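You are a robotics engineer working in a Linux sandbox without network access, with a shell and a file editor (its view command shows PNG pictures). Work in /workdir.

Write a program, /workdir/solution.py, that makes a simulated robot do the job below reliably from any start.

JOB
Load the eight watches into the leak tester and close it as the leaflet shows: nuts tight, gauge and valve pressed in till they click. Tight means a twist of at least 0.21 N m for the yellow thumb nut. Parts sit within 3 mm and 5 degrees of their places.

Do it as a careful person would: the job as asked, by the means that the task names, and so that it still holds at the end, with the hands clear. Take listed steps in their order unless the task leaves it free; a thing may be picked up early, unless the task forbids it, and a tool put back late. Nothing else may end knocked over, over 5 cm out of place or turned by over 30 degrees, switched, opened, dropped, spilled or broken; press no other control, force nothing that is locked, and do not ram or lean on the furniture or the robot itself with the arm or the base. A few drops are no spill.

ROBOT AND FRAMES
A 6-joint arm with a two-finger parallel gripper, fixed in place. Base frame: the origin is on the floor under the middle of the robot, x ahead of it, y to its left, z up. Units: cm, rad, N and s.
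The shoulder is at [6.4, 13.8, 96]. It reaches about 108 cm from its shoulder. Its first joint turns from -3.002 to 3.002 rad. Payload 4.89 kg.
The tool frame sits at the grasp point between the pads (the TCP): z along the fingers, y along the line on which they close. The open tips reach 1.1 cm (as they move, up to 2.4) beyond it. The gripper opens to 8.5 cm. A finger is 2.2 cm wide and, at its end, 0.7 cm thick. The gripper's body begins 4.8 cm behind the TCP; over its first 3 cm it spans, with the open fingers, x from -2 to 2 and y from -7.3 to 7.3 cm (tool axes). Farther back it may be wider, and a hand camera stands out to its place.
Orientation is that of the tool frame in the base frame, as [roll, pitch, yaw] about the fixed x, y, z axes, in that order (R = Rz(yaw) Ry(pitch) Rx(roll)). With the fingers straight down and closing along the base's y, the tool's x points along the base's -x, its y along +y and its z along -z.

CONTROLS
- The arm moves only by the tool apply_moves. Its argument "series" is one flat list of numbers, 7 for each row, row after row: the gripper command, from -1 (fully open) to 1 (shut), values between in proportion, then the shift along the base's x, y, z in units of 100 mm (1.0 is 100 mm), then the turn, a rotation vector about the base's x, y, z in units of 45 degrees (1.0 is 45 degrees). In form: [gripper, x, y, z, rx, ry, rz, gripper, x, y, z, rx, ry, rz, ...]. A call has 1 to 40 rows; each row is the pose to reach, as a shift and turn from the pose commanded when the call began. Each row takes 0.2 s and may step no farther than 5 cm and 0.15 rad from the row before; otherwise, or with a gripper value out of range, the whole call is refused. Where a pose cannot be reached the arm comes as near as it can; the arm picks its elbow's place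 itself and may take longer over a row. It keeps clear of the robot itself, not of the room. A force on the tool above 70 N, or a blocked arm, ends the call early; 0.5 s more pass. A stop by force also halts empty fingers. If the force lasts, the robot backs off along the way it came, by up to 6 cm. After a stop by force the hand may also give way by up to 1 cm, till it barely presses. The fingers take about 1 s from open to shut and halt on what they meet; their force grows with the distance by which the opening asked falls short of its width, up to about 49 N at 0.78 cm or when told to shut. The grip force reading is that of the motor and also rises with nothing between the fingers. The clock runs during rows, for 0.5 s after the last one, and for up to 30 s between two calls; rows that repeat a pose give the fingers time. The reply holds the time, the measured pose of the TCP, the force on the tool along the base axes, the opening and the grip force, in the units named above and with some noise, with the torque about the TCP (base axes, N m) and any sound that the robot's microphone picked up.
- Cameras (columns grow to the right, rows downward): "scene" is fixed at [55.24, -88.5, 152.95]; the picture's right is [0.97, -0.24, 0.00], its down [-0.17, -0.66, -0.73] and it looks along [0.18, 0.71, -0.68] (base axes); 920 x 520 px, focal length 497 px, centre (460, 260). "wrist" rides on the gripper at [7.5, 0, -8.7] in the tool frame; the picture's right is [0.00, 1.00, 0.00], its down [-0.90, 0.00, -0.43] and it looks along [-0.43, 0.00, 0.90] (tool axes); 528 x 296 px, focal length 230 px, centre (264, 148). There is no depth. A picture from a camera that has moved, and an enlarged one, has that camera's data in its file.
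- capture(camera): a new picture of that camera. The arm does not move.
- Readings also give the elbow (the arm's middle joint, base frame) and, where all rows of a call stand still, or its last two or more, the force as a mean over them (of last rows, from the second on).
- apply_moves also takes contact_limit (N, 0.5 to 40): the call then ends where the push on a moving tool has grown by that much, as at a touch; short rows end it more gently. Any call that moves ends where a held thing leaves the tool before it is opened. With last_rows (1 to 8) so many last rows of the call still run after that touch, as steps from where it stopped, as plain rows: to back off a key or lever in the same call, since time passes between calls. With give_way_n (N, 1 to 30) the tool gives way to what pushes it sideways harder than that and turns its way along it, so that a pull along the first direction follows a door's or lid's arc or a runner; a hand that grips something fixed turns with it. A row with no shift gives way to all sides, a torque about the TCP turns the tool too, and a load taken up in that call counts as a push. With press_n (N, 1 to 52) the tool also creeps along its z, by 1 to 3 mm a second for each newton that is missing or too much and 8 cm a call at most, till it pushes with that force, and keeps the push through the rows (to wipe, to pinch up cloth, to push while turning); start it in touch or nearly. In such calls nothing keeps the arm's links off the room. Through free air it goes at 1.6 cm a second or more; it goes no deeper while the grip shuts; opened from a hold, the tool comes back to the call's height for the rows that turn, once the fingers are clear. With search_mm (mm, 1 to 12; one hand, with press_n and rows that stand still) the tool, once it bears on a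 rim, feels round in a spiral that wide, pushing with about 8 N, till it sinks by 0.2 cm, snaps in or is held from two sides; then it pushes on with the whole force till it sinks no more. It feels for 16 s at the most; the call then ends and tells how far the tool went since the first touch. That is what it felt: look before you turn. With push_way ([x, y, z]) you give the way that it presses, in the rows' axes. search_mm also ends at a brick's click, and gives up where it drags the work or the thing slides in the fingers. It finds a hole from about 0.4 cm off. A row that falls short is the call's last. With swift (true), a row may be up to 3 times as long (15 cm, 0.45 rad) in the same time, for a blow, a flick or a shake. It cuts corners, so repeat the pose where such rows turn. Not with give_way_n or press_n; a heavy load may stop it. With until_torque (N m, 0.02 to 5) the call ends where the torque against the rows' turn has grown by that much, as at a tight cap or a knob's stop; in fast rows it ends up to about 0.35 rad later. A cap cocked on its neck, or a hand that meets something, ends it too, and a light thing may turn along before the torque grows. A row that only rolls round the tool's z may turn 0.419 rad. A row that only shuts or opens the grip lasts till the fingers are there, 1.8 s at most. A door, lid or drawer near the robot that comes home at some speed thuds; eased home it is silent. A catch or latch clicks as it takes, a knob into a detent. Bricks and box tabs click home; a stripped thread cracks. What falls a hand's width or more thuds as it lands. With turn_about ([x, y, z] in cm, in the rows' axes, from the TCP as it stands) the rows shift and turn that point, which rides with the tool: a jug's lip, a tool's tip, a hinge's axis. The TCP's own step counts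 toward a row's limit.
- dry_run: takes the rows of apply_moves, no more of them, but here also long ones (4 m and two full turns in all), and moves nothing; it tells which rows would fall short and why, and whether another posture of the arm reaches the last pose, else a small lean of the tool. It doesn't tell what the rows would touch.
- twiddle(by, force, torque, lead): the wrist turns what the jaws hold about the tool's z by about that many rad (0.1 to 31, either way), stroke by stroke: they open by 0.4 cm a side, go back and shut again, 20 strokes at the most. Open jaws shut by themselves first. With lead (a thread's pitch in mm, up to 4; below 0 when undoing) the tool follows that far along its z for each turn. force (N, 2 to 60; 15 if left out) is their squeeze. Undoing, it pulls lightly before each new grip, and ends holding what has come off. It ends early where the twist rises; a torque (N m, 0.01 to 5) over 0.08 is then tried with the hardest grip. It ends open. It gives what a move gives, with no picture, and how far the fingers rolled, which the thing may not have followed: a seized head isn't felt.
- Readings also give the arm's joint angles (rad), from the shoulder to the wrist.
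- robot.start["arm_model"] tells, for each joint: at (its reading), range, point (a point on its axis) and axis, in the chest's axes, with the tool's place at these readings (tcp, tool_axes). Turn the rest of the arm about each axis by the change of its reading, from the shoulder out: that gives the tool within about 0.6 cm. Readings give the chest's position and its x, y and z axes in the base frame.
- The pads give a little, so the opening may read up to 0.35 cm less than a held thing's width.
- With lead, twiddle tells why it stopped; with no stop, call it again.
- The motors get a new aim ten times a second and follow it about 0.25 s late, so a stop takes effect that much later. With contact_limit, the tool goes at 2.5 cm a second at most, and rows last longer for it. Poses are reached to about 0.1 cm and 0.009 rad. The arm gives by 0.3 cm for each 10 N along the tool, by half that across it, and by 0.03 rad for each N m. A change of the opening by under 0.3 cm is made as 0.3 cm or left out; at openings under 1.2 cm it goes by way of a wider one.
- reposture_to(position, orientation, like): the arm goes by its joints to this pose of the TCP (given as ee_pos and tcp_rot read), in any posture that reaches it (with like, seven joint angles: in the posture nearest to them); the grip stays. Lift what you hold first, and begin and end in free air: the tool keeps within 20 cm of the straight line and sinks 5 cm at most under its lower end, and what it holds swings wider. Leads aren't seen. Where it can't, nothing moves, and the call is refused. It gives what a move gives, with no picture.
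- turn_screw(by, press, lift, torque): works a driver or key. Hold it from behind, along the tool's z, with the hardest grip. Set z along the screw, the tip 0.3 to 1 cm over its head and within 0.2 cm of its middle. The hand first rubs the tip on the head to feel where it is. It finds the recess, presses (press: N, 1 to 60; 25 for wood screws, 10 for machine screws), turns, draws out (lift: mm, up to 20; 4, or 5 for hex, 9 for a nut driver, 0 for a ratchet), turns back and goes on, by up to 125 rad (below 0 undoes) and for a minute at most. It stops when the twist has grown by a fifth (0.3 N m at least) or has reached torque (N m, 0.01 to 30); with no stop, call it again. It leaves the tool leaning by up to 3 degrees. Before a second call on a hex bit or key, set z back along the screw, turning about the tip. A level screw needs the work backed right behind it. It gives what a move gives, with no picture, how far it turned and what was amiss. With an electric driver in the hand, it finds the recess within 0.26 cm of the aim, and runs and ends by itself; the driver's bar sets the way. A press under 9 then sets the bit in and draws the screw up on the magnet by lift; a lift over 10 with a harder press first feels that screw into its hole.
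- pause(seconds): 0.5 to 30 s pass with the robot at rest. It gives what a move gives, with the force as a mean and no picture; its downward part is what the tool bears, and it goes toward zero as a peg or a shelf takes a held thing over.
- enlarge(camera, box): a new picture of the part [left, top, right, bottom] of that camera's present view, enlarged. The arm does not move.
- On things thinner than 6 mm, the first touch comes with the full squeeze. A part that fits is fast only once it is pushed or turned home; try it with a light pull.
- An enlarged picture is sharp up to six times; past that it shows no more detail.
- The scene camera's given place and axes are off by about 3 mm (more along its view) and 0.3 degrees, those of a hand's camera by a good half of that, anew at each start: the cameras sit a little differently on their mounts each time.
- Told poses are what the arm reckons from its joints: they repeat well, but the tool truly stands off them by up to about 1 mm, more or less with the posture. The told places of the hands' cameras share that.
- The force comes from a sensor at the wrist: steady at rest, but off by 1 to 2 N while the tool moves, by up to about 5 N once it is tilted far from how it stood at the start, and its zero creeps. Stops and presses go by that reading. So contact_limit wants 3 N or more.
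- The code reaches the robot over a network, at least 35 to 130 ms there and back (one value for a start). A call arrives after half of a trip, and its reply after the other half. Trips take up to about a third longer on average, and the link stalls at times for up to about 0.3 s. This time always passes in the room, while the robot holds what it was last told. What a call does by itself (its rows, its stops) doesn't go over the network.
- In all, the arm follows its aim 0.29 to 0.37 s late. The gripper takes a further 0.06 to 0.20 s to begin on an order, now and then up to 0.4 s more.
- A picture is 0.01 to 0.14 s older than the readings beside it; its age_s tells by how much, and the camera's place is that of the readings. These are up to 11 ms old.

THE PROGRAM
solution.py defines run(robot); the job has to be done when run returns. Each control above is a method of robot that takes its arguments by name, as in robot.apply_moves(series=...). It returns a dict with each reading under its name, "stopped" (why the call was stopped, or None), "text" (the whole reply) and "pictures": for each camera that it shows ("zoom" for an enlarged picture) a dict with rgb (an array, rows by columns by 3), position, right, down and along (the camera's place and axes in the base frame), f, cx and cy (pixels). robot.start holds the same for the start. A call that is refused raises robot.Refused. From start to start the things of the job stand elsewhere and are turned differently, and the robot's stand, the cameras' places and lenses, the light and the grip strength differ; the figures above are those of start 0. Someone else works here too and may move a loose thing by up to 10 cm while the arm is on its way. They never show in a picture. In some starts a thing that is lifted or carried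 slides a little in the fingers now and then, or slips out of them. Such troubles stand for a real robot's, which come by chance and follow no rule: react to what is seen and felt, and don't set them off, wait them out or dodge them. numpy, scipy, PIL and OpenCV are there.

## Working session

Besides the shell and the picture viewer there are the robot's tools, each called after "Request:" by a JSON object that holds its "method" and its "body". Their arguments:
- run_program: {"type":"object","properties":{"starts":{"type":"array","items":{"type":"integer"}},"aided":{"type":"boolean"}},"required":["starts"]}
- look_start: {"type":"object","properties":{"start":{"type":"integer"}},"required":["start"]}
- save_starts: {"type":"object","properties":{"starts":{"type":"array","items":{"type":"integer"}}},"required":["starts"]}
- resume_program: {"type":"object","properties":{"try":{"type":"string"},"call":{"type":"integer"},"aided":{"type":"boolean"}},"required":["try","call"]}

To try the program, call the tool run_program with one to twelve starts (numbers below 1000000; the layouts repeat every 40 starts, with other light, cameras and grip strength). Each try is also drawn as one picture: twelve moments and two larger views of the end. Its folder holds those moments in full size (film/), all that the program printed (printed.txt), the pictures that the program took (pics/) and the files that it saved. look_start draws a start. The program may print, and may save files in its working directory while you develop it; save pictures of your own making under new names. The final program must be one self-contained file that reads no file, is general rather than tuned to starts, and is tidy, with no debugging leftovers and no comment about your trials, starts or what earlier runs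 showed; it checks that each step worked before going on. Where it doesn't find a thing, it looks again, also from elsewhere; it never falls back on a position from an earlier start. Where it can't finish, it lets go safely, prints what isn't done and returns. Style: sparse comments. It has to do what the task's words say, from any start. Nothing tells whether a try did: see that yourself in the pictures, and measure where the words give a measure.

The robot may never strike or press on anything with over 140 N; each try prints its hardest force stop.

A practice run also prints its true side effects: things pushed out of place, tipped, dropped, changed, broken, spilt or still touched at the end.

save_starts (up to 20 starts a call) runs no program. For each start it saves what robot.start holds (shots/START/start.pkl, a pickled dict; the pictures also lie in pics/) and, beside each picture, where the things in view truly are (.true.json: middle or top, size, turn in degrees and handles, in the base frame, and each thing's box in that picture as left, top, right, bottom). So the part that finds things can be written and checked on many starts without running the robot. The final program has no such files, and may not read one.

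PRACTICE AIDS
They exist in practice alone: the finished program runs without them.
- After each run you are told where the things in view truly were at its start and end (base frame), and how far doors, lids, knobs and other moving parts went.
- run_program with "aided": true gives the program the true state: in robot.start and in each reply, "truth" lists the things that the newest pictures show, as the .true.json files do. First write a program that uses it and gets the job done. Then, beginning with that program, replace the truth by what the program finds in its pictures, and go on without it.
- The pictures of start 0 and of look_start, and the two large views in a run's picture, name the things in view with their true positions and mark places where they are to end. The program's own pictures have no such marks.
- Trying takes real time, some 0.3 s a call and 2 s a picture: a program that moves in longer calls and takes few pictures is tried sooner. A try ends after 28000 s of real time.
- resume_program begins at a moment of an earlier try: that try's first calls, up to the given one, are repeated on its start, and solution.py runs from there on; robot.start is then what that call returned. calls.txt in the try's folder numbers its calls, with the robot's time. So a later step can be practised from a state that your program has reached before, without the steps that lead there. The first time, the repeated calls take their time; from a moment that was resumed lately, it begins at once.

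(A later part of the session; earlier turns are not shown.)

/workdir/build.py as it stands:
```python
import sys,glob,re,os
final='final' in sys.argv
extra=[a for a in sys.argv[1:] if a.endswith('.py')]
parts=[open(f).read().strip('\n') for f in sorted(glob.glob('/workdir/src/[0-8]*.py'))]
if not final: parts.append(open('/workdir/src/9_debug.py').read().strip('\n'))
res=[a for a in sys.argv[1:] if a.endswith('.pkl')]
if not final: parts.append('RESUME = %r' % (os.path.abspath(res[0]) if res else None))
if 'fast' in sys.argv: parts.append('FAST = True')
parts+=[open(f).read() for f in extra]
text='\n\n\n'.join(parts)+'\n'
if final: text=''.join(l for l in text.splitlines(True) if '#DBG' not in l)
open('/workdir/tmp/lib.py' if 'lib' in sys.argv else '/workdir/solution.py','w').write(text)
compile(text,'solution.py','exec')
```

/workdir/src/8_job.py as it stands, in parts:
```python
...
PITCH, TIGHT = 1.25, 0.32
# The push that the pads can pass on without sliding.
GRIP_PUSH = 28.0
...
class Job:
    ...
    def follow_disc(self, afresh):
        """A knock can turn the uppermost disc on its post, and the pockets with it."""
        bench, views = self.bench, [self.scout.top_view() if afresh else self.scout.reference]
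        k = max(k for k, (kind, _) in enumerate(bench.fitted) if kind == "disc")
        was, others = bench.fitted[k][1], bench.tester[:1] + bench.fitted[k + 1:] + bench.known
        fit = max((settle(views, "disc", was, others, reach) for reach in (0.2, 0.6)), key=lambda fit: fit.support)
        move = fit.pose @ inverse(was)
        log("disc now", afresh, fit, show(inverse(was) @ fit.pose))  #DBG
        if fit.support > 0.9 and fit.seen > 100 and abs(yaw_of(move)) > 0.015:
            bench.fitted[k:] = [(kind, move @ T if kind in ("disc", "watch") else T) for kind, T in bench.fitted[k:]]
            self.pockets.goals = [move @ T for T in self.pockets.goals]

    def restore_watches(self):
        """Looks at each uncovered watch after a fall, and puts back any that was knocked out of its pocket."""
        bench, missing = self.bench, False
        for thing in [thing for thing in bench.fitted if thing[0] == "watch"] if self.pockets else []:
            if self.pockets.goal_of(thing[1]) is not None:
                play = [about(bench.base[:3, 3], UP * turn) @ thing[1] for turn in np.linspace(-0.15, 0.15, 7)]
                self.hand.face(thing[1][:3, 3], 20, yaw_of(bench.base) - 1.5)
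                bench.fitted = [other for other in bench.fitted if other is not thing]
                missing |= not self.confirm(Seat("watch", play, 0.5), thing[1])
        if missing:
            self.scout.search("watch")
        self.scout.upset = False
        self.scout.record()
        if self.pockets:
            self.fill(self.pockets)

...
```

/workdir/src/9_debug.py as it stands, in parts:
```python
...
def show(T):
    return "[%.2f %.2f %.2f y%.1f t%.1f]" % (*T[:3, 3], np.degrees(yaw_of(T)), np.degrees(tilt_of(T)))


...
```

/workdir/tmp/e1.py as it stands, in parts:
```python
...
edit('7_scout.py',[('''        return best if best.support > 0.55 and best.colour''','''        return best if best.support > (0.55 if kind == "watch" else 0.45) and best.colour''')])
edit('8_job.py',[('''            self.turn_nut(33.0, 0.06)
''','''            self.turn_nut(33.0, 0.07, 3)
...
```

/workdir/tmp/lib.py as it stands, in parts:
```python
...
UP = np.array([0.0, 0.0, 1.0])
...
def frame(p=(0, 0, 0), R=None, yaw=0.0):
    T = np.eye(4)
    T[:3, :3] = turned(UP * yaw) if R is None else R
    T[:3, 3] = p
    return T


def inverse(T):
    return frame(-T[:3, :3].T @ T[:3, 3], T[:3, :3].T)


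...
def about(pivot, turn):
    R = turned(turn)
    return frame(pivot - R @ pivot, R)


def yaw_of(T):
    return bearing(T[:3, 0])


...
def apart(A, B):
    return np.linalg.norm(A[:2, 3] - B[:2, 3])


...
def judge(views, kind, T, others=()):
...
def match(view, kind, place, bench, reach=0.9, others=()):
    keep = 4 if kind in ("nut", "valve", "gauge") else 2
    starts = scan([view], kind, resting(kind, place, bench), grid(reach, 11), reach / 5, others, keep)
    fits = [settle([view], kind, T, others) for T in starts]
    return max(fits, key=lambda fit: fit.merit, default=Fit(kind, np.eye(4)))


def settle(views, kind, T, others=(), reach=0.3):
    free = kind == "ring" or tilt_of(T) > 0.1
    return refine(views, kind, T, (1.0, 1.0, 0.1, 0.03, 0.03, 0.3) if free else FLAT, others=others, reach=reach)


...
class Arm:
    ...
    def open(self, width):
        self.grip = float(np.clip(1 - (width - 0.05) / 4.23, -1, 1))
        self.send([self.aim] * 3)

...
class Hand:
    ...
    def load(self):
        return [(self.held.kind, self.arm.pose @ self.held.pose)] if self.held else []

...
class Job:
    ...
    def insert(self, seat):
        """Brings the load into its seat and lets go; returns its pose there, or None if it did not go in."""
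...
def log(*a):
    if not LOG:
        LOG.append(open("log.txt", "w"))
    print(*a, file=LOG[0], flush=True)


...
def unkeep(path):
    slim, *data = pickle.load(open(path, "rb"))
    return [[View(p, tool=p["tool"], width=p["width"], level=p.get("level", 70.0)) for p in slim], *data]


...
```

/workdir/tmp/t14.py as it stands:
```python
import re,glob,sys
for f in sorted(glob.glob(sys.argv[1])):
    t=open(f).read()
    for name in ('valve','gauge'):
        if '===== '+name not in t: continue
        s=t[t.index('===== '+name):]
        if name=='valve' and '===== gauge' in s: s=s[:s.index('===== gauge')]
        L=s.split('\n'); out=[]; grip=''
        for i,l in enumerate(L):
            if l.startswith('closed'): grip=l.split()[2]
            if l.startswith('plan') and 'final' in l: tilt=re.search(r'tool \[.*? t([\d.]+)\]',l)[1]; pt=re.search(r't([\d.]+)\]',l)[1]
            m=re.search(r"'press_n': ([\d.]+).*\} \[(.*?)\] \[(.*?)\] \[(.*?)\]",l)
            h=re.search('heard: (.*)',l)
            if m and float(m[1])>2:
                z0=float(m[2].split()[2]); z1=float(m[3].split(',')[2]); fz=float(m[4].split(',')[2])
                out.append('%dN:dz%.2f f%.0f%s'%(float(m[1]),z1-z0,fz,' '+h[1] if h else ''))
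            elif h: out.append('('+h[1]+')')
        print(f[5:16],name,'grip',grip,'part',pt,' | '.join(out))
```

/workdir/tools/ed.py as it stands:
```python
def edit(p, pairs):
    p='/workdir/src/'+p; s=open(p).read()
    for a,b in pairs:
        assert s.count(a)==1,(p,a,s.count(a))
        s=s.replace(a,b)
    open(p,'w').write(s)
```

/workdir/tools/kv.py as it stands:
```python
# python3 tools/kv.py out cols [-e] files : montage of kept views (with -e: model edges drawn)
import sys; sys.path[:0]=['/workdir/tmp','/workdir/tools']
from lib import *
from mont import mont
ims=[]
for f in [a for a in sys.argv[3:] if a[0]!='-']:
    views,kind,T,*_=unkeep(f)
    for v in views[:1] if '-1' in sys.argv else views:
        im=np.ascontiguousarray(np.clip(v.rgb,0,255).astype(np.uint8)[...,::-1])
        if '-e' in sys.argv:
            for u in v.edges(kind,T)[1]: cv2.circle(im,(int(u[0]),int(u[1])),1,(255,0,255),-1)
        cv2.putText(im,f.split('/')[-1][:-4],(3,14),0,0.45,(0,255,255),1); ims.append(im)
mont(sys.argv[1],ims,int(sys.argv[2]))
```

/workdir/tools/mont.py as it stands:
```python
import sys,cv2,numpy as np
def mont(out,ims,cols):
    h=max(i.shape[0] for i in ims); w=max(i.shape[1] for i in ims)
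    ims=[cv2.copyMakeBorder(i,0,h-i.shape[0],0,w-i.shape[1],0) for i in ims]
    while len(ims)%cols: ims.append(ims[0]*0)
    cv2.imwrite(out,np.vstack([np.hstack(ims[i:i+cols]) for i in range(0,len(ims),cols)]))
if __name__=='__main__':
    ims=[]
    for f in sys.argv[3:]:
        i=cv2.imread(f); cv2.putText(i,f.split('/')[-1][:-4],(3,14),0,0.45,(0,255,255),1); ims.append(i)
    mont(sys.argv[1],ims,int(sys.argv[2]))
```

```bash
cd /workdir; for d in runs/036_*; do echo "$d slips $(grep -c ^SLIPPED $d/log.txt) stuck $(grep -c ^STUCK $d/log.txt) felt $(grep -c ^FELT $d/log.txt) setb $(grep -c SETBACK $d/log.txt) insp $(grep -c ^INSPECT $d/log.txt) drag $(grep -c ^DRAG $d/log.txt) pushed $(grep -c ^PUSHED $d/log.txt) $(cat $d/printed.txt | head -2)"; done; grep -h "^SLIPPED" runs/036_*/log.txt | cut -c1-90; echo; grep "^disc now" runs/036_*/log.txt | awk '{y=$(NF-1); sub("y","",y); if (y>0.8 || y<-0.8 || $9 < "s0.93") print}' | cut -c6-150; python3 tmp/t14.py 'runs/036_*/log.txt' | cut -c1-200
```

```text
runs/036_start161 slips 1 stuck 0 felt 1 setb 0 insp 0 drag 0 pushed 1 
runs/036_start162 slips 2 stuck 0 felt 0 setb 0 insp 0 drag 0 pushed 0 
runs/036_start163 slips 2 stuck 0 felt 0 setb 0 insp 1 drag 0 pushed 0 
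runs/036_start165 slips 2 stuck 0 felt 0 setb 0 insp 3 drag 0 pushed 1 
runs/036_start166 slips 0 stuck 0 felt 0 setb 0 insp 1 drag 0 pushed 1 
runs/036_start167 slips 1 stuck 0 felt 0 setb 0 insp 2 drag 0 pushed 1 
runs/036_start170 slips 0 stuck 0 felt 0 setb 0 insp 1 drag 0 pushed 0 
runs/036_start171 slips 0 stuck 0 felt 0 setb 0 insp 0 drag 0 pushed 1 
runs/036_start173 slips 2 stuck 0 felt 0 setb 0 insp 3 drag 0 pushed 0 
runs/036_start174 slips 0 stuck 0 felt 0 setb 0 insp 0 drag 0 pushed 0 
runs/036_start175 slips 0 stuck 0 felt 0 setb 0 insp 3 drag 0 pushed 1 
runs/036_start176 slips 0 stuck 0 felt 0 setb 0 insp 1 drag 0 pushed 1 
SLIPPED valve [80.02 -31.54 83.01 y103.4 t82.9] 1473.5 0.0 27.6 
SLIPPED ring [76.91 48.81 82.42 y-0.1 t0.5] 80.0 0.0 33.8 
SLIPPED disc [59.64 49.68 79.03 y70.4 t0.3] 146.4 0.0 34.4 
SLIPPED watch [53.92 -8.98 78.99 y-13.1 t0.0] 155.3 3.56 0.0 
SLIPPED gauge [68.48 -3.39 82.58 y-9.2 t0.1] 1538.4 2.53 1.1 
SLIPPED watch [75.60 -31.67 79.01 y-43.0 t0.4] 156.3 3.51 0.1 
SLIPPED nut [74.03 -52.03 77.00 y28.5 t0.1] 838.4 2.54 0.1 
SLIPPED watch [59.54 -27.76 79.00 y155.3 t0.3] 153.0 3.38 0.0 
SLIPPED nut [63.44 -44.17 79.96 y22.4 t0.1] 808.1 2.59 0.1 
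SLIPPED gauge [82.52 -31.19 79.22 y-61.7 t47.6] 1431.2 1.28 0.8 

036_start161/log.txt:disc now False disc[86.10 -13.48 76.84 y-0.0 t0.1] s0.85 c1.00 n189 [0.03 -0.00 0.00 y0.0 t0.0]
036_start161/log.txt:disc now False disc[86.08 -13.47 76.84 y-0.0 t0.1] s0.82 c1.00 n165 [0.02 0.00 0.00 y0.0 t0.0]
036_start161/log.txt:disc now False disc[85.98 -13.53 76.84 y-0.5 t0.1] s0.85 c1.00 n141 [-0.08 -0.06 -0.00 y-0.4 t0.0]
036_start161/log.txt:disc now False disc[86.04 -13.55 76.84 y-0.5 t0.1] s0.86 c1.00 n119 [-0.02 -0.07 -0.00 y-0.4 t0.0]
036_start161/log.txt:disc now False disc[86.09 -13.49 79.65 y90.0 t0.1] s0.99 c1.00 n146 [-0.02 -0.04 0.01 y-0.3 t0.1]
036_start161/log.txt:disc now True disc[86.08 -13.51 79.66 y90.1 t0.1] s0.99 c1.00 n145 [-0.03 -0.04 0.01 y-0.2 t0.1]
036_start162/log.txt:disc now False disc[70.96 6.43 76.78 y-0.4 t0.0] s0.83 c1.00 n186 [-0.05 -0.01 0.01 y0.0 t0.0]
036_start162/log.txt:disc now False disc[71.01 6.40 76.78 y-0.5 t0.0] s0.87 c1.00 n163 [-0.01 -0.04 0.00 y-0.0 t0.0]
036_start162/log.txt:disc now False disc[70.99 6.42 76.78 y-0.6 t0.1] s0.85 c1.00 n139 [-0.03 -0.02 0.01 y-0.1 t0.0]
036_start162/log.txt:disc now False disc[70.99 6.41 76.78 y-0.8 t0.1] s0.83 c1.00 n115 [-0.03 -0.03 0.01 y-0.3 t0.1]
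036_start162/log.txt:disc now True disc[70.96 6.39 76.78 y-0.9 t0.1] s0.85 c1.00 n116 [-0.06 -0.05 0.01 y-0.4 t0.1]
036_start162/log.txt:disc now True disc[70.99 6.39 76.78 y-0.9 t0.1] s0.84 c1.00 n116 [-0.03 -0.05 0.01 y-0.4 t0.1]
036_start162/log.txt:disc now False disc[70.86 6.44 79.58 y-0.2 t0.1] s0.99 c1.00 n170 [-0.15 -0.03 0.01 y-0.2 t0.1]
036_start162/log.txt:disc now False disc[70.92 6.50 79.58 y-0.1 t0.1] s0.99 c1.00 n147 [-0.09 0.03 0.00 y-0.1 t0.1]
036_start162/log.txt:disc now False disc[70.91 6.41 79.58 y-0.1 t0.1] s0.98 c1.00 n122 [-0.09 -0.06 0.01 y-0.2 t0.0]
036_start162/log.txt:disc now True disc[70.92 6.38 79.58 y-0.2 t0.1] s0.98 c1.00 n123 [-0.08 -0.09 0.01 y-0.2 t0.0]
036_start163/log.txt:disc now False disc[71.00 -18.41 76.81 y-0.2 t0.0] s0.80 c1.00 n188 [-0.03 0.01 0.01 y0.0 t0.0]
036_start163/log.txt:disc now True disc[71.02 -18.41 76.81 y-0.3 t0.0] s0.79 c1.00 n188 [-0.01 0.01 0.01 y-0.0 t0.0]
036_start163/log.txt:disc now False disc[71.03 -18.39 76.81 y-0.2 t0.0] s0.79 c1.00 n188 [-0.00 0.04 0.01 y0.0 t0.0]
036_start163/log.txt:disc now False disc[71.02 -18.41 76.81 y-0.3 t0.0] s0.76 c1.00 n164 [-0.01 0.01 0.01 y-0.0 t0.0]
036_start163/log.txt:disc now False disc[71.00 -18.41 76.81 y-0.3 t0.0] s0.76 c1.00 n140 [-0.03 0.02 0.01 y-0.0 t0.0]
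036_start163/log.txt:disc now False disc[71.06 -18.42 76.81 y-0.5 t0.1] s0.71 c1.00 n117 [0.03 0.00 0.01 y-0.3 t0.1]
036_start163/log.txt:disc now False disc[70.94 -18.40 79.63 y89.4 t0.0] s0.98 c1.00 n123 [0.03 0.06 0.02 y-0.5 t0.0]
036_start163/log.txt:disc now True disc[70.94 -18.37 79.63 y89.6 t0.0] s0.98 c1.00 n123 [0.07 0.06 0.02 y-0.4 t0.0]
036_start165/log.txt:disc now False disc[81.00 -13.53 76.85 y-0.0 t0.1] s0.71 c1.00 n188 [-0.03 0.02 0.01 y-0.0 t0.0]
036_start165/log.txt:disc now True disc[81.02 -13.53 76.85 y-0.0 t0.1] s0.72 c1.00 n188 [-0.01 0.02 0.01 y0.0 t0.0]
036_start165/log.txt:disc now False disc[81.02 -13.53 76.85 y-0.1 t0.1] s0.70 c1.00 n164 [-0.01 0.02 0.01 y-0.0 t0.0]
036_start165/log.txt:disc now False disc[81.03 -13.52 76.85 y-0.1 t0.1] s0.70 c1.00 n140 [-0.01 0.03 0.01 y-0.0 t0.0]
036_start165/log.txt:disc now False disc[81.03 -13.59 76.83 y-0.8 t0.1] s0.79 c1.00 n117 [-0.00 -0.04 -0.01 y-0.7 t0.1]
036_start165/log.txt:disc now False disc[81.02 -13.55 79.65 y90.0 t0.0] s0.98 c1.00 n191 [0.00 0.02 0.01 y-0.0 t0.0]
036_start165/log.txt:disc now False disc[81.08 -13.54 79.65 y89.3 t0.1] s0.90 c1.00 n145 [0.02 -0.04 0.01 y-0.7 t0.1]
036_start165/log.txt:disc now False disc[81.11 -13.45 79.66 y91.9 t0.0] s0.97 c1.00 n125 [0.11 -0.06 0.02 y1.9 t0.0]
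036_start166/log.txt:disc now False disc[76.15 -18.60 76.79 y-0.1 t0.1] s0.82 c1.00 n189 [0.06 -0.02 0.01 y-0.0 t0.0]
036_start166/log.txt:disc now False disc[76.12 -18.57 76.80 y-0.1 t0.1] s0.79 c1.00 n163 [0.03 0.01 0.01 y-0.0 t0.0]
036_start166/log.txt:disc now False disc[76.17 -18.63 76.79 y-0.6 t0.1] s0.88 c1.00 n141 [0.07 -0.05 0.00 y-0.6 t0.1]
036_start166/log.txt:disc now False disc[76.18 -18.61 76.79 y-0.9 t0.1] s0.88 c1.00 n118 [0.08 -0.03 0.00 y-0.8 t0.1]
036_start166/log.txt:disc now False disc[76.16 -18.58 79.58 y89.8 t0.1] s0.98 c1.00 n192 [-0.04 -0.04 0.00 y-0.0 t0.0]
036_start166/log.txt:disc now False disc[76.17 -18.56 79.58 y89.2 t0.1] s0.99 c1.00 n146 [-0.01 -0.05 0.01 y-0.7 t0.0]
036_start167/log.txt:disc now False disc[75.95 -8.62 76.75 y-4.1 t0.1] s0.70 c1.00 n186 [0.00 -0.00 0.01 y-0.0 t0.0]
036_start167/log.txt:disc now True disc[75.94 -8.61 76.75 y-4.1 t0.1] s0.69 c1.00 n187 [-0.01 0.00 0.00 y-0.0 t0.0]
036_start167/log.txt:disc now False disc[75.95 -8.59 76.75 y-4.0 t0.1] s0.60 c1.00 n164 [0.00 0.02 0.01 y0.0 t0.0]
036_start167/log.txt:disc now False disc[75.93 -8.66 76.75 y-3.9 t0.1] s0.70 c1.00 n139 [-0.01 -0.05 0.01 y0.1 t0.1]
036_start167/log.txt:disc now False disc[75.95 -8.71 76.74 y-5.2 t0.1] s0.69 c1.00 n118 [0.01 -0.10 -0.00 y-1.1 t0.0]
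036_start167/log.txt:disc now False disc[75.90 -8.60 79.56 y90.0 t0.1] s0.97 c1.00 n169 [-0.03 0.06 0.01 y-0.2 t0.0]
036_start167/log.txt:disc now False disc[75.90 -8.53 79.56 y90.0 t0.1] s0.96 c1.00 n146 [0.03 0.06 0.02 y-0.3 t0.0]
036_start167/log.txt:disc now True disc[75.92 -8.52 79.56 y89.9 t0.1] s0.97 c1.00 n147 [0.04 0.04 0.02 y-0.3 t0.0]
036_start167/log.txt:disc now False disc[75.92 -8.63 79.56 y91.1 t0.1] s0.99 c1.00 n121 [-0.07 0.04 0.02 y0.9 t0.0]
036_start167/log.txt:disc now True disc[75.93 -8.62 79.58 y91.0 t0.1] s1.00 c1.00 n119 [0.02 -0.01 0.02 y-0.1 t0.0]
036_start170/log.txt:disc now False disc[76.09 -8.42 76.86 y0.3 t0.1] s0.69 c1.00 n188 [-0.01 0.04 0.01 y0.0 t0.0]
036_start170/log.txt:disc now False disc[76.10 -8.44 76.86 y0.3 t0.1] s0.64 c1.00 n164 [-0.00 0.03 0.01 y0.0 t0.0]
036_start170/log.txt:disc now False disc[76.10 -8.43 76.86 y0.2 t0.1] s0.64 c1.00 n140 [0.00 0.03 0.01 y-0.1 t0.0]
036_start170/log.txt:disc now False disc[76.12 -8.44 76.87 y0.5 t0.1] s0.62 c1.00 n117 [0.02 0.03 0.01 y0.3 t0.0]
036_start170/log.txt:disc now False disc[76.02 -8.53 79.67 y0.3 t0.1] s0.98 c1.00 n192 [-0.03 0.02 0.01 y-0.0 t0.0]
036_start170/log.txt:disc now False disc[76.03 -8.51 79.67 y-0.1 t0.0] s0.98 c1.00 n169 [-0.02 0.04 0.01 y-0.4 t0.0]
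036_start170/log.txt:disc now False disc[76.03 -8.44 79.67 y-0.3 t0.1] s0.89 c1.00 n146 [-0.03 0.11 0.01 y-0.6 t0.1]
036_start171/log.txt:disc now False disc[76.02 -23.50 76.86 y0.1 t0.1] s0.74 c1.00 n189 [0.01 -0.01 0.01 y-0.0 t0.0]
036_start171/log.txt:disc now False disc[76.02 -23.52 76.86 y0.2 t0.1] s0.71 c1.00 n162 [-0.00 -0.03 0.01 y0.1 t0.0]
036_start171/log.txt:disc now False disc[76.03 -23.52 76.85 y-0.2 t0.1] s0.72 c1.00 n139 [0.01 -0.03 0.01 y-0.3 t0.0]
036_start171/log.txt:disc now False disc[76.03 -23.56 76.85 y-0.9 t0.1] s0.74 c1.00 n117 [0.01 -0.07 0.00 y-0.9 t0.1]
036_start171/log.txt:disc now False disc[76.02 -23.53 79.66 y90.1 t0.0] s0.99 c1.00 n192 [-0.03 0.02 0.01 y-0.0 t0.0]
036_start171/log.txt:disc now False disc[75.95 -23.55 79.66 y90.0 t0.0] s0.99 c1.00 n170 [-0.05 0.09 0.01 y-0.1 t0.0]
036_start171/log.txt:disc now True disc[75.94 -23.52 79.66 y90.0 t0.0] s0.98 c1.00 n170 [-0.02 0.11 0.01 y-0.1 t0.0]
036_start171/log.txt:disc now False disc[76.07 -23.53 79.66 y91.3 t0.0] s0.99 c1.00 n144 [-0.03 -0.03 0.01 y1.2 t0.0]
036_start171/log.txt:disc now True disc[76.07 -23.51 79.67 y91.3 t0.0] s1.00 c1.00 n144 [0.02 -0.00 0.01 y-0.0 t0.0]
036_start171/log.txt:disc now False disc[76.00 -23.53 79.67 y90.7 t0.1] s0.98 c1.00 n122 [-0.00 0.07 0.01 y-0.6 t0.0]
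036_start171/log.txt:disc now True disc[76.02 -23.52 79.67 y90.7 t0.1] s0.98 c1.00 n120 [0.01 0.05 0.01 y-0.6 t0.0]
036_start173/log.txt:disc now False disc[75.98 -18.56 76.76 y90.1 t0.0] s0.70 c1.00 n186 [-0.00 -0.01 0.01 y-0.0 t0.0]
036_start173/log.txt:disc now False disc[75.98 -18.55 76.77 y90.1 t0.0] s0.69 c1.00 n164 [0.01 -0.01 0.01 y-0.0 t0.0]
036_start173/log.txt:disc now False disc[75.95 -18.54 76.77 y90.0 t0.0] s0.66 c1.00 n139 [0.02 0.02 0.01 y-0.1 t0.0]
036_start173/log.txt:disc now False disc[75.97 -18.58 76.76 y89.2 t0.0] s0.77 c1.00 n115 [-0.02 -0.00 0.00 y-1.0 t0.1]
036_start173/log.txt:disc now False disc[75.98 -18.53 79.57 y0.4 t0.0] s1.00 c1.00 n191 [-0.03 -0.02 0.01 y-0.0 t0.0]
036_start173/log.txt:disc now False disc[75.93 -18.51 79.57 y0.1 t0.0] s0.99 c1.00 n170 [-0.09 0.01 0.01 y-0.3 t0.0]
036_start173/log.txt:disc now False disc[76.01 -18.43 79.58 y0.1 t0.0] s0.99 c1.00 n146 [-0.01 0.08 0.02 y-0.3 t0.0]
036_start173/log.txt:disc now False disc[76.01 -18.55 79.58 y-0.2 t0.0] s0.99 c1.00 n120 [-0.00 -0.04 0.02 y-0.6 t0.0]
036_start173/log.txt:disc now True disc[76.00 -18.56 79.58 y-0.1 t0.0] s0.98 c1.00 n123 [-0.02 -0.05 0.02 y-0.5 t0.0]
036_start174/log.txt:disc now False disc[70.90 -3.41 76.80 y90.3 t0.1] s0.63 c1.00 n189 [0.03 0.04 0.01 y-0.0 t0.0]
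036_start174/log.txt:disc now False disc[70.88 -3.39 76.80 y90.3 t0.1] s0.69 c1.00 n165 [0.06 0.06 0.01 y0.0 t0.0]
036_start174/log.txt:disc now False disc[70.91 -3.37 76.81 y90.4 t0.1] s0.63 c1.00 n144 [0.07 0.03 0.01 y0.0 t0.0]
036_start174/log.txt:disc now False disc[70.89 -3.37 76.81 y90.5 t0.1] s0.59 c1.00 n120 [0.08 0.05 0.01 y0.1 t0.0]
036_start174/log.txt:disc now False disc[70.98 -3.42 79.59 y-0.2 t0.1] s0.99 c1.00 n145 [0.06 0.03 0.02 y-0.2 t0.0]
036_start174/log.txt:disc now False disc[70.93 -3.38 79.60 y1.0 t0.1] s0.98 c1.00 n123 [0.01 0.06 0.02 y1.0 t0.0]
036_start175/log.txt:disc now False disc[70.99 -13.46 76.82 y-0.1 t0.1] s0.80 c1.00 n187 [-0.03 0.01 0.00 y0.0 t0.0]
036_start175/log.txt:disc now False disc[70.99 -13.45 76.82 y-0.1 t0.1] s0.80 c1.00 n164 [-0.03 0.02 0.00 y-0.0 t0.0]
036_start175/log.txt:disc now False disc[70.99 -13.44 76.81 y-0.4 t0.1] s0.79 c1.00 n141 [-0.03 0.02 -0.00 y-0.3 t0.0]
036_start175/log.txt:disc now False disc[71.02 -13.46 76.81 y-0.6 t0.1] s0.76 c1.00 n114 [0.01 0.00 0.00 y-0.5 t0.1]
036_start175/log.txt:disc now False disc[70.94 -13.40 79.62 y0.1 t0.0] s0.96 c1.00 n170 [-0.10 -0.00 0.01 y-0.1 t0.1]
036_start175/log.txt:disc now False disc[71.03 -13.47 79.62 y-0.1 t0.0] s0.99 c1.00 n122 [-0.00 -0.07 0.01 y-0.4 t0.0]
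036_start176/log.txt:disc now False disc[75.92 -3.46 76.81 y0.2 t0.1] s0.63 c1.00 n188 [-0.06 0.01 0.01 y0.0 t0.0]
036_start176/log.txt:disc now False disc[75.97 -3.46 76.81 y0.2 t0.1] s0.59 c1.00 n165 [-0.01 0.00 0.01 y-0.0 t0.0]
036_start176/log.txt:disc now False disc[75.96 -3.47 76.81 y0.1 t0.1] s0.55 c1.00 n140 [-0.02 -0.00 0.01 y-0.1 t0.0]
036_start176/log.txt:disc now False disc[75.97 -3.46 76.82 y0.1 t0.1] s0.54 c1.00 n117 [-0.01 0.00 0.02 y-0.1 t0.0]
036_start176/log.txt:disc now False disc[75.99 -3.52 79.61 y90.1 t0.1] s0.99 c1.00 n169 [-0.02 -0.04 0.01 y-0.2 t0.0]
036_start176/log.txt:disc now False disc[76.03 -3.53 79.62 y90.2 t0.1] s0.98 c1.00 n147 [-0.03 -0.08 0.01 y-0.1 t0.1]
036_start176/log.txt:disc now False disc[76.00 -3.42 79.62 y91.8 t0.0] s0.98 c1.00 n123 [0.08 -0.06 0.02 y1.5 t0.0]
036_start176/log.txt:disc now True disc[76.00 -3.42 79.64 y91.7 t0.1] s1.00 c1.00 n121 [0.00 0.00 0.02 y-0.0 t0.0]
036_start16 valve grip 36.9 part 82.4 28N:dz-0.78 f27 snap
036_start16 gauge grip 36.8 part 0.0 28N:dz-0.02 f29 | 42N:dz-0.14 f42 snap | (snap gauge[86.05 -13.47 85.17 y14.9 t0.2] s0.99 c1.00 n120 [0.02 -0.01 0.05 y0.0 t0.2])
036_start16 valve grip 43.0 part 80.5 28N:dz-0.62 f30 snap
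036_start16 gauge grip 42.3 part 47.4 28N:dz-0.11 f28 snap
036_start16 valve grip 50.6 part 80.8 28N:dz-1.12 f26 snap
036_start16 gauge grip 48.7 part 0.0 28N:dz-0.15 f26 snap
036_start16 valve grip 51.7 part 83.3 28N:dz-1.28 f25 snap
036_start16 gauge grip 48.7 part 47.5 28N:dz-0.03 f27 | 42N:dz-0.16 f42 snap | (snap gauge[80.98 -13.57 85.15 y-15.0 t0.3] s0.99 c1.00 n120 [-0.06 -0.05 0.04 y-0.0 t0.3])
036_start16 valve grip 42.7 part 82.9 28N:dz-1.09 f25 snap
036_start16 gauge grip 42.5 part 0.1 28N:dz-0.03 f28 | 42N:dz-0.11 f42 snap | (snap gauge[76.10 -18.53 85.08 y-0.0 t0.2] s0.97 c1.00 n120 [0.02 0.03 0.00 y0.0 t0.2])
036_start16 valve grip 39.7 part 82.6 28N:dz-1.14 f25 snap
036_start16 gauge grip 38.6 part 0.0 28N:dz-0.07 f28 | 42N:dz-0.14 f42 snap | (snap gauge[75.93 -8.56 85.06 y-30.0 t0.3] s0.93 c1.00 n121 [-0.03 0.02 0.03 y-0.0 t0.3])
036_start17 valve grip 45.0 part 82.8 28N:dz-1.00 f26 snap
036_start17 gauge grip 42.7 part 0.0 28N:dz-0.15 f27 snap
036_start17 valve grip 36.7 part 83.2 28N:dz-1.07 f25 snap
036_start17 gauge grip 36.5 part 47.0 28N:dz-0.04 f27 | 42N:dz-0.14 f43 snap | (snap gauge[76.05 -23.54 85.14 y-30.0 t0.2] s0.96 c1.00 n120 [0.06 -0.02 0.01 y0.0 t0.2])
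036_start17 valve grip 36.6 part 82.0 28N:dz-0.94 f26 snap
036_start17 gauge grip 36.3 part 47.5 28N:dz-0.12 f28 snap
036_start17 valve grip 45.6 part 83.4 28N:dz-1.19 f24 snap
036_start17 gauge grip 44.7 part 46.8 28N:dz-0.19 f27 snap
036_start17 valve grip 38.8 part 81.8 28N:dz-1.04 f24 snap
036_start17 gauge grip 38.0 part 0.1 28N:dz-0.03 f27 | 42N:dz-0.16 f43 snap | (snap gauge[71.02 -13.43 85.09 y30.1 t0.4] s0.98 c1.00 n121 [0.03 -0.02 -0.00 y0.0 t0.4])
036_start17 valve grip 44.0 part 82.3 28N:dz-0.78 f26 snap
036_start17 gauge grip 42.1 part 47.4 28N:dz-0.05 f27 | 42N:dz-0.13 f43 snap | (snap gauge[75.94 -3.50 85.10 y-14.9 t0.3] s0.91 c1.00 n121 [-0.03 -0.04 0.01 y0.0 t0.3])
```

```bash
cd /workdir && for s in 166 170 175 176 167 163; do grep -v "^  move" runs/036_start$s/log.txt | grep -B1 "^INSPECT" | grep -v "^--" | cut -c1-130; done; cat > tmp/t20.py <<'EOF'
import sys,pickle,glob,re,os
sys.path.insert(0,'/workdir/tmp')
import lib
from lib import *
lib.log=lambda *a:None
def follow(views,was,others):
    fit=max((settle(views,"disc",was@frame(yaw=a),others,0.2) for a in (-0.12,-0.06,0,0.06,0.12)),key=lambda f:f.support)
    same=settle(views,"disc",was,others,0.1)
    return fit,same
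n=0
for d in sorted(glob.glob('/workdir/runs/02[5689]_*')+glob.glob('/workdir/runs/03[16]_*')):
    if not os.path.exists(d+'/log.txt'): continue
    tops=sorted(glob.glob(d+'/k*_top_*.pkl')); i=0; st=None
    for l in open(d+'/log.txt'):
        m=re.match(r'===== (.*) call (\d+)',l)
        if m:
            name=m[1]; st=pickle.load(open(d+'/c%03d.pkl'%int(m[2]),'rb')); ws=[]
        m=re.match(r'placed watch\[(\S+) (\S+) (\S+) y(\S+)',l)
        if m and st:
            T=frame([float(m[k]) for k in (1,2,3)],yaw=np.radians(float(m[4])))
            if all(apart(T,S)>1 for _,S in ws): ws.append(('watch',T))
        if l.startswith('changes'):
            f=tops[i]; i+=1
            if st and name.endswith('watches') and len(ws)<4:
                views=unkeep(f)[0][:1]
                disc=[T for k,T in st['bench']['fitted'] if k=='disc'][-1]
                out=[]
                for p in (0,2,-3,5,-8):
                    mv=about(disc[:3,3],UP*np.radians(p))
                    fit,same=follow(views,mv@disc,[('base',st['bench']['base'])]+[(k,mv@T) for k,T in ws])
                    j=judge(views,'disc',mv@disc,[('base',st['bench']['base'])]+[(k,mv@T) for k,T in ws])
                    out.append('%5.1f %.2f/%.2f'%(np.degrees(yaw_of(inverse(disc)@fit.pose)),fit.support,j.support))
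                print(d[-12:],name[:5],len(ws),' | '.join(out)); n+=1
EOF
python3 build.py lib; python3 tmp/t20.py | head -60
```

```text
changes []
INSPECT [ 61.8 -59.9  76.1] 1 valve[60.35 -60.86 74.68 y-48.0 t82.9] s0.83 c1.00 n362 TRUTH []
changes [[64.1, -6.7, 77.0]]
INSPECT [64.4 -6.7 77.9] 1 valve[65.30 -11.71 75.11 y8.1 t70.5] s0.22 c0.00 n273 TRUTH []
changes []
INSPECT [ 71.  -13.4  88.2] 1 valve[70.94 -13.31 88.98 y-2.4 t170.7] s0.07 c1.00 n272 TRUTH []
INSPECT [ 84.3 -16.5  76.2] 7 valve[82.14 -16.44 76.30 y-178.7 t113.1] s0.88 c1.00 n320 TRUTH []
changes [[83.8, -16.2, 77.0]]
INSPECT [ 80.2 -14.9  87.9] 1 valve[80.16 -13.06 83.14 y-119.9 t10.2] s0.22 c0.00 n213 TRUTH []
forget gauge[62.26 -19.04 74.32 y107.2 t44.1] s0.42 c1.00 n123
INSPECT [ 62.2 -20.1  74.5] 1 watch[62.25 -20.03 74.12 y87.6 t2.4] s0.77 c1.00 n208 TRUTH []
changes []
INSPECT [ 70.8 -24.5  74.7] 1 watch[70.33 -23.45 75.06 y120.7 t53.0] s0.24 c0.40 n227 TRUTH []
changes []
INSPECT [ 73.7 -28.1  76.2] 1 valve[72.28 -28.74 74.55 y-51.5 t82.6] s0.78 c1.00 n320 TRUTH []
changes [[82.9, -7.3, 77.0]]
INSPECT [83.1 -7.2 76.4] 4 watch[80.93 -6.73 76.61 y90.2 t118.6] s0.39 c1.00 n144 TRUTH []
/025_start43 upper 3  -0.2 1.00/0.56 |  -0.2 1.00/0.59 |  -0.2 0.98/0.46 |  -0.1 0.98/0.52 |  -0.6 0.92/0.48
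/026_start42 lower 0  -0.0 0.70/0.74 |  -0.0 0.70/0.50 |  -0.0 0.70/0.47 |  -0.0 0.70/0.43 |  -0.0 0.70/0.36
/026_start44 lower 3   0.5 0.91/0.81 |   0.5 0.91/0.72 |   0.1 0.88/0.70 |   0.5 0.92/0.72 |  -0.3 0.85/0.65
/028_start85 upper 3   1.9 1.00/0.77 |   1.9 1.00/0.91 |   1.6 0.96/0.76 |   1.9 0.97/0.73 |   1.6 0.94/0.71
/029_start84 lower 2   0.0 0.80/0.82 |   0.0 0.82/0.65 |  -0.1 0.79/0.64 |   0.2 0.82/0.62 |  -0.1 0.78/0.55
/029_start84 upper 1  -0.1 0.98/0.92 |  -0.1 0.98/0.69 |  -0.1 0.96/0.66 |  -0.1 0.99/0.61 |  -0.1 0.95/0.56
/029_start91 lower 3   1.0 0.74/0.60 |   0.0 0.66/0.44 |   1.3 0.68/0.38 |  -0.0 0.61/0.50 |  -0.8 0.63/0.39
/029_start92 lower 0  -0.0 0.82/0.69 |  -0.0 0.82/0.47 |  -0.0 0.81/0.41 |  -0.0 0.82/0.43 |  -0.0 0.81/0.38
/029_start92 upper 0   0.0 1.00/1.00 |   0.0 1.00/0.75 |   0.0 1.00/0.73 |   0.0 1.00/0.69 |   0.0 1.00/0.61
/029_start93 lower 0   0.0 0.75/0.65 |   0.0 0.75/0.49 |   0.0 0.75/0.43 |   0.0 0.75/0.43 |  -0.1 0.75/0.41
/029_start98 upper 2  -0.0 0.99/0.99 |   0.1 0.97/0.84 |  -0.0 0.97/0.84 |   0.0 0.96/0.78 |  -0.0 0.94/0.76
031_start120 upper 0  -0.2 0.96/0.56 |  -0.2 0.96/0.48 |  -0.2 0.96/0.51 |  -0.2 0.96/0.42 |  -0.2 0.96/0.44
031_start120 upper 0  -0.3 0.96/0.68 |  -0.2 0.96/0.58 |  -0.2 0.96/0.57 |  -0.3 0.96/0.51 |  -0.2 0.96/0.49
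031_start120 upper 0  -0.2 0.98/0.74 |  -0.2 0.98/0.62 |  -0.2 0.98/0.60 |  -0.2 0.98/0.52 |  -0.2 0.98/0.49
031_start120 upper 0  -0.2 0.99/0.82 |  -0.2 0.99/0.59 |  -0.2 0.99/0.58 |  -0.2 0.99/0.57 |  -0.2 0.99/0.50
031_start120 upper 1   0.3 0.93/0.67 |   0.2 0.92/0.55 |   0.2 0.92/0.52 |   0.3 0.91/0.53 |   0.3 0.93/0.49
031_start124 lower 0   0.1 0.78/0.76 |   0.1 0.78/0.51 |   0.1 0.78/0.49 |   0.1 0.78/0.40 |   0.1 0.78/0.43
031_start138 lower 1  -0.1 0.69/0.69 |  -0.1 0.69/0.43 |  -0.2 0.66/0.43 |  -0.2 0.71/0.40 |  -0.2 0.66/0.38
031_start138 upper 0   4.9 0.99/0.52 |   4.9 0.99/0.54 |   4.9 0.99/0.48 |   4.9 0.99/0.80 |   4.9 0.99/0.44
031_start138 upper 0   4.9 0.99/0.47 |   5.0 0.99/0.46 |   4.9 0.99/0.45 |   5.0 0.99/0.60 |   4.9 0.99/0.37
031_start138 upper 1   3.5 1.00/0.36 |   3.5 1.00/0.50 |   3.4 0.99/0.38 |   3.4 0.99/0.46 |   3.5 0.98/0.32
036_start163 lower 0  -0.0 0.78/0.77 |   0.0 0.78/0.54 |   0.0 0.78/0.51 |  -0.0 0.78/0.44 |   0.0 0.79/0.38
036_start165 lower 0   0.0 0.72/0.75 |   0.0 0.72/0.50 |   0.0 0.72/0.45 |  -0.0 0.72/0.42 |   0.0 0.72/0.37
036_start167 lower 0  -0.0 0.71/0.66 |  -0.0 0.71/0.42 |  -0.0 0.71/0.40 |  -0.0 0.70/0.36 |  -0.7 0.71/0.31
```

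```bash
cd /workdir && python3 - <<'EOF'
import sys
sys.path.insert(0,'tools')
from ed import edit
edit('8_job.py',[
('''        fit = max((settle(views, "disc", was, others, reach) for reach in (0.2, 0.6)), key=lambda fit: fit.support)
        move = fit.pose @ inverse(was)
        log("disc now", afresh, fit, show(inverse(was) @ fit.pose))  #DBG
        if fit.support > 0.9 and fit.seen > 100 and abs(yaw_of(move)) > 0.015:
''','''        fits = [settle(views, "disc", was @ frame(yaw=turn), others, 0.2) for turn in PLAY]
        fit, same = max(fits, key=lambda fit: fit.support), judge(views, "disc", was, others)
        move = about(was[:3, 3], UP * yaw_of(inverse(was) @ fit.pose))
        log("disc now", afresh, fit, "same %.2f" % same.support, show(inverse(was) @ fit.pose))  #DBG
        if fit.support > max(0.5, same.support + 0.05) and fit.seen > 100 and abs(yaw_of(move)) > 0.02:
'''),
('for turn in np.linspace(-0.15, 0.15, 7)]','for turn in PLAY]'),
('''# The push that''','''# The turns that a disc's play on the post allows.
PLAY = np.linspace(-0.15, 0.15, 7)
# The push that'''),
])
EOF
awk '/===== valve/{f=1} /===== gauge/{f=0} f' runs/036_start175/log.txt | cut -c1-230 | head -75
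```

```text
===== valve call 424 time 1236.6 cpu 45
SEARCH valve 1
  move 3 {} [ 71.35 -17.45 105.97] [71.31, -17.44, 105.93] [0.1, 1.2, 0.4] 3.88 None 
changes []
  move 15 {} [ 68.54 -13.37 100.18] [68.57, -13.39, 100.17] [-0.5, 0.4, 0.5] 3.88 None 
  move 5 {} [ 64.26 -13.38 107.56] [64.29, -13.38, 107.57] [-0.7, 0.1, 0.5] 3.88 None 
  move 26 {} [ 73.7  -17.37 107.56] [73.65, -17.35, 107.62] [-0.1, 0.8, 0.0] 3.88 None 
  move 9 {} [ 75.69 -18.22 107.56] [75.65, -18.14, 107.53] [-0.4, 1.0, 0.3] 3.88 None 
  move 17 {} [ 75.72 -14.36 107.56] [75.71, -14.36, 107.65] [-0.6, 0.0, -0.3] 3.88 None 
  move 17 {} [ 75.75 -10.52 107.56] [75.71, -10.5, 107.57] [-1.8, 0.1, 0.0] 3.88 None 
  move 10 {} [ 75.77  -8.72 107.56] [75.81, -8.71, 107.58] [-2.6, 0.0, -0.8] 3.88 None 
INSPECT [ 71.  -13.4  88.2] 1 valve[70.94 -13.31 88.98 y-2.4 t170.7] s0.07 c1.00 n272 TRUTH []
  move 18 {} [ 69.86 -12.52 101.52] [69.86, -12.53, 101.5] [-0.9, 0.9, 0.0] 3.88 None 
  move 6 {} [ 68.54 -13.37 100.18] [68.58, -13.39, 100.19] [-0.1, 0.5, 0.6] 3.88 None 
  move 7 {} [ 50.54 -13.41 100.18] [50.53, -13.43, 100.19] [-0.4, 0.4, 0.3] 3.88 None 
  move 12 {} [ 86.54 -13.33 100.18] [86.44, -13.31, 100.13] [-1.1, 0.9, 0.0] 3.88 None 
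  move 5 {} [ 77.6  -16.42  97.49] [77.58, -16.45, 97.51] [-0.4, 0.2, 0.3] 3.88 None 
  move 17 {} [ 83.72 -19.68  98.08] [83.72, -19.65, 98.06] [0.1, 0.8, 0.1] 3.88 None 
  move 6 {} [ 85.16 -20.45  98.22] [85.2, -20.45, 98.24] [0.0, 1.0, 0.4] 3.88 None 
  move 18 {} [ 84.77 -15.1   97.86] [84.78, -15.11, 97.86] [-0.9, 0.4, -0.1] 3.88 None 
  move 20 {} [84.37 -9.76 97.49] [84.4, -9.77, 97.52] [-2.5, -0.6, -0.4] 3.88 None 
INSPECT [ 84.3 -16.5  76.2] 7 valve[82.14 -16.44 76.30 y-178.7 t113.1] s0.88 c1.00 n320 TRUTH []

plan valve[82.14 -16.44 76.30 y-178.7 t113.1] s0.88 c1.00 n320 RELAY tool [85.41 -16.72 76.84 y175.0 t157.1] cost 1.55 0.8 goal [83.84 -31.88 74.66 y66.0 t82.8]
  move 16 {} [ 83.58 -16.33  89.96] [83.55, -16.34, 89.98] [-1.3, 0.4, 0.0] 3.88 None 
  move 3 {} [ 83.57 -16.34  89.96] [83.55, -16.34, 89.98] [-1.0, 0.6, -0.3] 3.57 None 
  move 4 {'contact_limit': 6.0} [ 85.41 -16.72  80.34] [85.44, -16.73, 80.33] [-0.7, 0.4, -0.3] 3.57 None 
close valve[82.16 -16.45 76.31 y-178.8 t113.1] s0.89 c1.00 n114 was [82.14 -16.44 76.30 y-178.7 t113.1]
  move 1 {} [ 85.43 -16.74  79.86] [85.46, -16.68, 79.91] [-0.7, 0.4, -0.4] 3.57 None 
  move 7 {'contact_limit': 5.0} [ 85.43 -16.74  76.86] [85.44, -16.71, 76.85] [-1.4, 0.6, -0.1] 3.57 None 
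  move 3 {} [ 85.43 -16.74  76.86] [85.43, -16.7, 76.84] [-1.0, 0.7, -0.3] 1.98 None 
closed 1.98 39.2
gripped valve[82.16 -16.34 76.32 y-179.1 t113.3] s0.69 c0.50 n96 free [0.05 -0.01 0.03 y-0.3 t1.0] in tool [0.01 0.06 -0.01 y0.2 t0.6]
  move 23 {} [ 84.12 -29.32  90.07] [84.12, -29.3, 90.07] [0.0, 1.1, -0.3] 1.98 None 
in hand valve[83.86 -31.86 87.95 y64.1 t83.1] s0.78 c0.50 n95 same 0.74 of 0.69 change [-0.04 0.00 -0.02 y0.3 t0.9] 
  move 8 {} [ 84.12 -29.32  79.27] [84.14, -29.31, 79.27] [-0.3, 0.6, -0.1] 1.98 None 
  move 2 {'contact_limit': 4.0} [ 84.12 -29.32  78.77] [84.17, -29.34, 78.76] [0.3, 0.7, 0.6] 1.98 None 
  move 7 {'contact_limit': 4.0} [ 84.12 -29.32  76.17] [84.17, -29.31, 76.79] [0.3, 0.5, 0.8] 1.98 stopped in row 7: the force on the tool changed by as much as was aske 
lowered [-0.00 -0.05 0.02 y0.1 t0.3] [0.3, 0.5, 0.8]
  move 3 {} [ 84.12 -29.32  76.79] [84.17, -29.31, 76.79] [0.0, 0.6, 0.5] 3.12 None 
  move 6 {} [ 84.12 -29.32  89.86] [84.13, -29.3, 89.82] [-0.1, 1.0, 0.2] 3.12 None 
SEARCH valve 1
  move 18 {} [ 75.77 -21.55 100.39] [75.77, -21.56, 100.37] [0.2, 1.2, -0.2] 3.12 None 
  move 11 {} [ 71.35 -17.45 105.97] [71.36, -17.41, 106.0] [0.4, 0.9, -0.1] 3.12 None 
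changes [[83.8, -16.2, 77.0]]
  move 16 {} [ 73.5  -14.89 107.27] [73.46, -14.87, 107.24] [-1.0, -0.2, 0.2] 3.12 None 
  move 17 {} [ 79.62 -18.17 107.85] [79.6, -18.16, 107.9] [-0.5, 0.8, 0.2] 3.12 None 
  move 6 {} [ 81.06 -18.95 107.99] [81.04, -18.89, 108.0] [0.2, 1.2, 0.3] 3.12 None 
  move 18 {} [ 80.66 -13.58 107.63] [80.69, -13.6, 107.66] [-0.7, 0.2, -0.3] 3.12 None 
  move 20 {} [ 80.27  -8.22 107.27] [80.27, -8.19, 107.28] [-2.7, -0.8, -0.8] 3.12 None 
INSPECT [ 80.2 -14.9  87.9] 1 valve[80.16 -13.06 83.14 y-119.9 t10.2] s0.22 c0.00 n213 TRUTH []
  move 19 {} [ 81.56 -29.94 100.18] [81.6, -30.01, 100.15] [-1.1, 0.4, 0.4] 3.12 None 
  move 15 {} [ 71.35 -17.45 105.97] [71.3, -17.44, 106.0] [-0.1, 0.7, 0.1] 3.12 None 

plan valve[83.87 -31.73 74.56 y84.1 t81.8] s0.67 c1.00 n92 final tool [84.24 -28.00 76.78 y-95.6 t145.6] cost 1.77 0.8 goal [61.20 -21.96 75.99 y-29.9 t0.0]
  move 32 {} [ 79.59 -24.2   95.7 ] [79.6, -24.15, 95.73] [-2.9, -0.3, -0.2] 3.12 None 
  move 14 {} [ 84.24 -28.    89.92] [84.21, -27.99, 89.95] [-4.5, -1.3, -0.9] 3.12 None 
  move 3 {} [ 84.23 -28.    89.93] [84.21, -27.98, 89.95] [-4.5, -1.4, -0.6] 3.53 None 
close valve[83.90 -31.79 74.62 y85.0 t83.4] s0.84 c1.00 n88 was [83.87 -31.73 74.56 y84.1 t81.8]
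  move 4 {'contact_limit': 6.0} [ 84.19 -27.98  80.23] [84.23, -27.95, 80.22] [-4.0, -1.8, -0.8] 3.53 None 
close valve[83.89 -31.78 74.69 y85.1 t83.0] s0.93 c1.00 n86 was [83.90 -31.79 74.62 y85.0 t83.4]
  move 1 {} [ 84.18 -27.99  79.83] [84.2, -27.97, 79.79] [-4.5, -1.9, -1.1] 3.53 None 
  move 7 {'contact_limit': 5.0} [ 84.18 -28.    76.83] [84.23, -27.93, 76.81] [-4.6, -1.7, -0.7] 3.53 None 
  move 3 {} [ 84.18 -28.    76.83] [84.23, -27.93, 76.81] [-4.7, -1.5, -0.4] 1.98 None 
closed 1.98 38.8
gripped valve[83.85 -31.83 74.67 y84.8 t83.0] s0.76 c1.00 n76 free [0.11 -0.00 -0.07 y0.0 t2.6] in tool [0.09 0.07 0.07 y0.5 t0.0]
  move 29 {} [ 63.41 -22.22  91.45] [63.41, -22.22, 91.45] [-2.9, -1.3, -0.5] 1.98 None 
  move 9 {} [ 59.74 -21.2   82.34] [59.77, -21.2, 82.33] [-3.2, -2.3, -0.6] 1.98 None 
in hand valve[61.24 -21.96 78.18 y-29.7 t0.1] s0.83 c0.26 n76 same 0.83 of 0.76 change [-0.11 0.00 0.06 y-0.1 t2.3] 
  move 3 {'contact_limit': 6.0} [ 59.74 -21.2   81.54] [59.74, -21.17, 81.58] [-3.4, -2.2, -0.6] 1.98 None 
  move 6 {'contact_limit': 6.0} [ 59.74 -21.2   79.54] [59.75, -21.16, 80.69] [-2.8, -2.5, -1.6] 1.98 stopped in row 5: the force on the tool changed by as much as was aske 
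lowered [-0.01 0.05 0.55 y0.2 t0.1] [-2.8, -2.5, -1.6]
  move 16 {'press_n': 28.0, 'push_way': [0.0, 0.0, -1.0]} [ 59.74 -21.19  80.69] [59.76, -21.16, 79.65] [-4.2, -1.5, 24.0] 1.98 None heard: snap
  move 6 {'press_n': 2.0, 'push_way': [0.0, 0.0, -1.0]} [ 59.76 -21.16  79.65] [59.78, -21.17, 79.68] [-3.6, -1.9, 4.4] 1.98 None 
  move 3 {} [ 59.78 -21.17  79.68] [59.78, -21.17, 79.69] [-3.4, -2.1, 0.1] 2.74 None 
```

```bash
cd /workdir && grep -n "valve\|=====" runs/036_start175/log.txt | cut -c1-150 | head -20; python3 - <<'EOF'
import json,glob
for n in (15,55):
    for f in glob.glob('/workdir/shots/%d/pics/*scene.true.json'%n):
        t=json.load(open(f)); t=t if isinstance(t,list) else t.get('things',t)
        for x in t:
            if 'valve' in x['name'] or 'gauge' in x['name'] or 'base' in x['name'] or 'holder' in x['name']: print(n,x)
EOF
ls runs/036_start175 | head -24; python3 tools/kv.py tmp/a.png 3 runs/036_start175/k001_calib_base.pkl
```

```text
43:===== ring call 31 time 57.4 cpu 11
65:===== lower disc call 49 time 91.3 cpu 12
87:===== lower watches call 71 time 128.5 cpu 15
179:===== lower spacer call 145 time 259.4 cpu 21
201:===== upper disc call 163 time 290.8 cpu 22
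223:===== upper watches call 185 time 325.3 cpu 24
313:===== upper spacer call 257 time 449.6 cpu 30
335:===== barrel call 275 time 479.7 cpu 33
357:===== lid call 293 time 514.0 cpu 36
379:===== nuts call 319 time 544.7 cpu 38
491:===== valve call 424 time 1236.6 cpu 45
492:SEARCH valve 1
502:INSPECT [ 71.  -13.4  88.2] 1 valve[70.94 -13.31 88.98 y-2.4 t170.7] s0.07 c1.00 n272 TRUTH []
512:INSPECT [ 84.3 -16.5  76.2] 7 valve[82.14 -16.44 76.30 y-178.7 t113.1] s0.88 c1.00 n320 TRUTH []
514:plan valve[82.14 -16.44 76.30 y-178.7 t113.1] s0.88 c1.00 n320 RELAY tool [85.41 -16.72 76.84 y175.0 t157.1] cost 1.55 0.8 goal [83.84 -31.88 74.6
518:close valve[82.16 -16.45 76.31 y-178.8 t113.1] s0.89 c1.00 n114 was [82.14 -16.44 76.30 y-178.7 t113.1]
523:gripped valve[82.16 -16.34 76.32 y-179.1 t113.3] s0.69 c0.50 n96 free [0.05 -0.01 0.03 y-0.3 t1.0] in tool [0.01 0.06 -0.01 y0.2 t0.6]
525:in hand valve[83.86 -31.86 87.95 y64.1 t83.1] s0.78 c0.50 n95 same 0.74 of 0.69 change [-0.04 0.00 -0.02 y0.3 t0.9] 
532:SEARCH valve 1
541:INSPECT [ 80.2 -14.9  87.9] 1 valve[80.16 -13.06 83.14 y-119.9 t10.2] s0.22 c0.00 n213 TRUTH []
c031.pkl
c049.pkl
c071.pkl
c145.pkl
c163.pkl
c185.pkl
c257.pkl
c275.pkl
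c293.pkl
c319.pkl
c424.pkl
c507.pkl
calls.txt
film
film.png
k001_calib_base.pkl
k002_scout_base.pkl
k003_scout_base.pkl
k004_scout_base.pkl
k005_scout_base.pkl
k006_scout_base.pkl
k007_scout_base.pkl
k008_wide_ring.pkl
k009_close_ring.pkl
```

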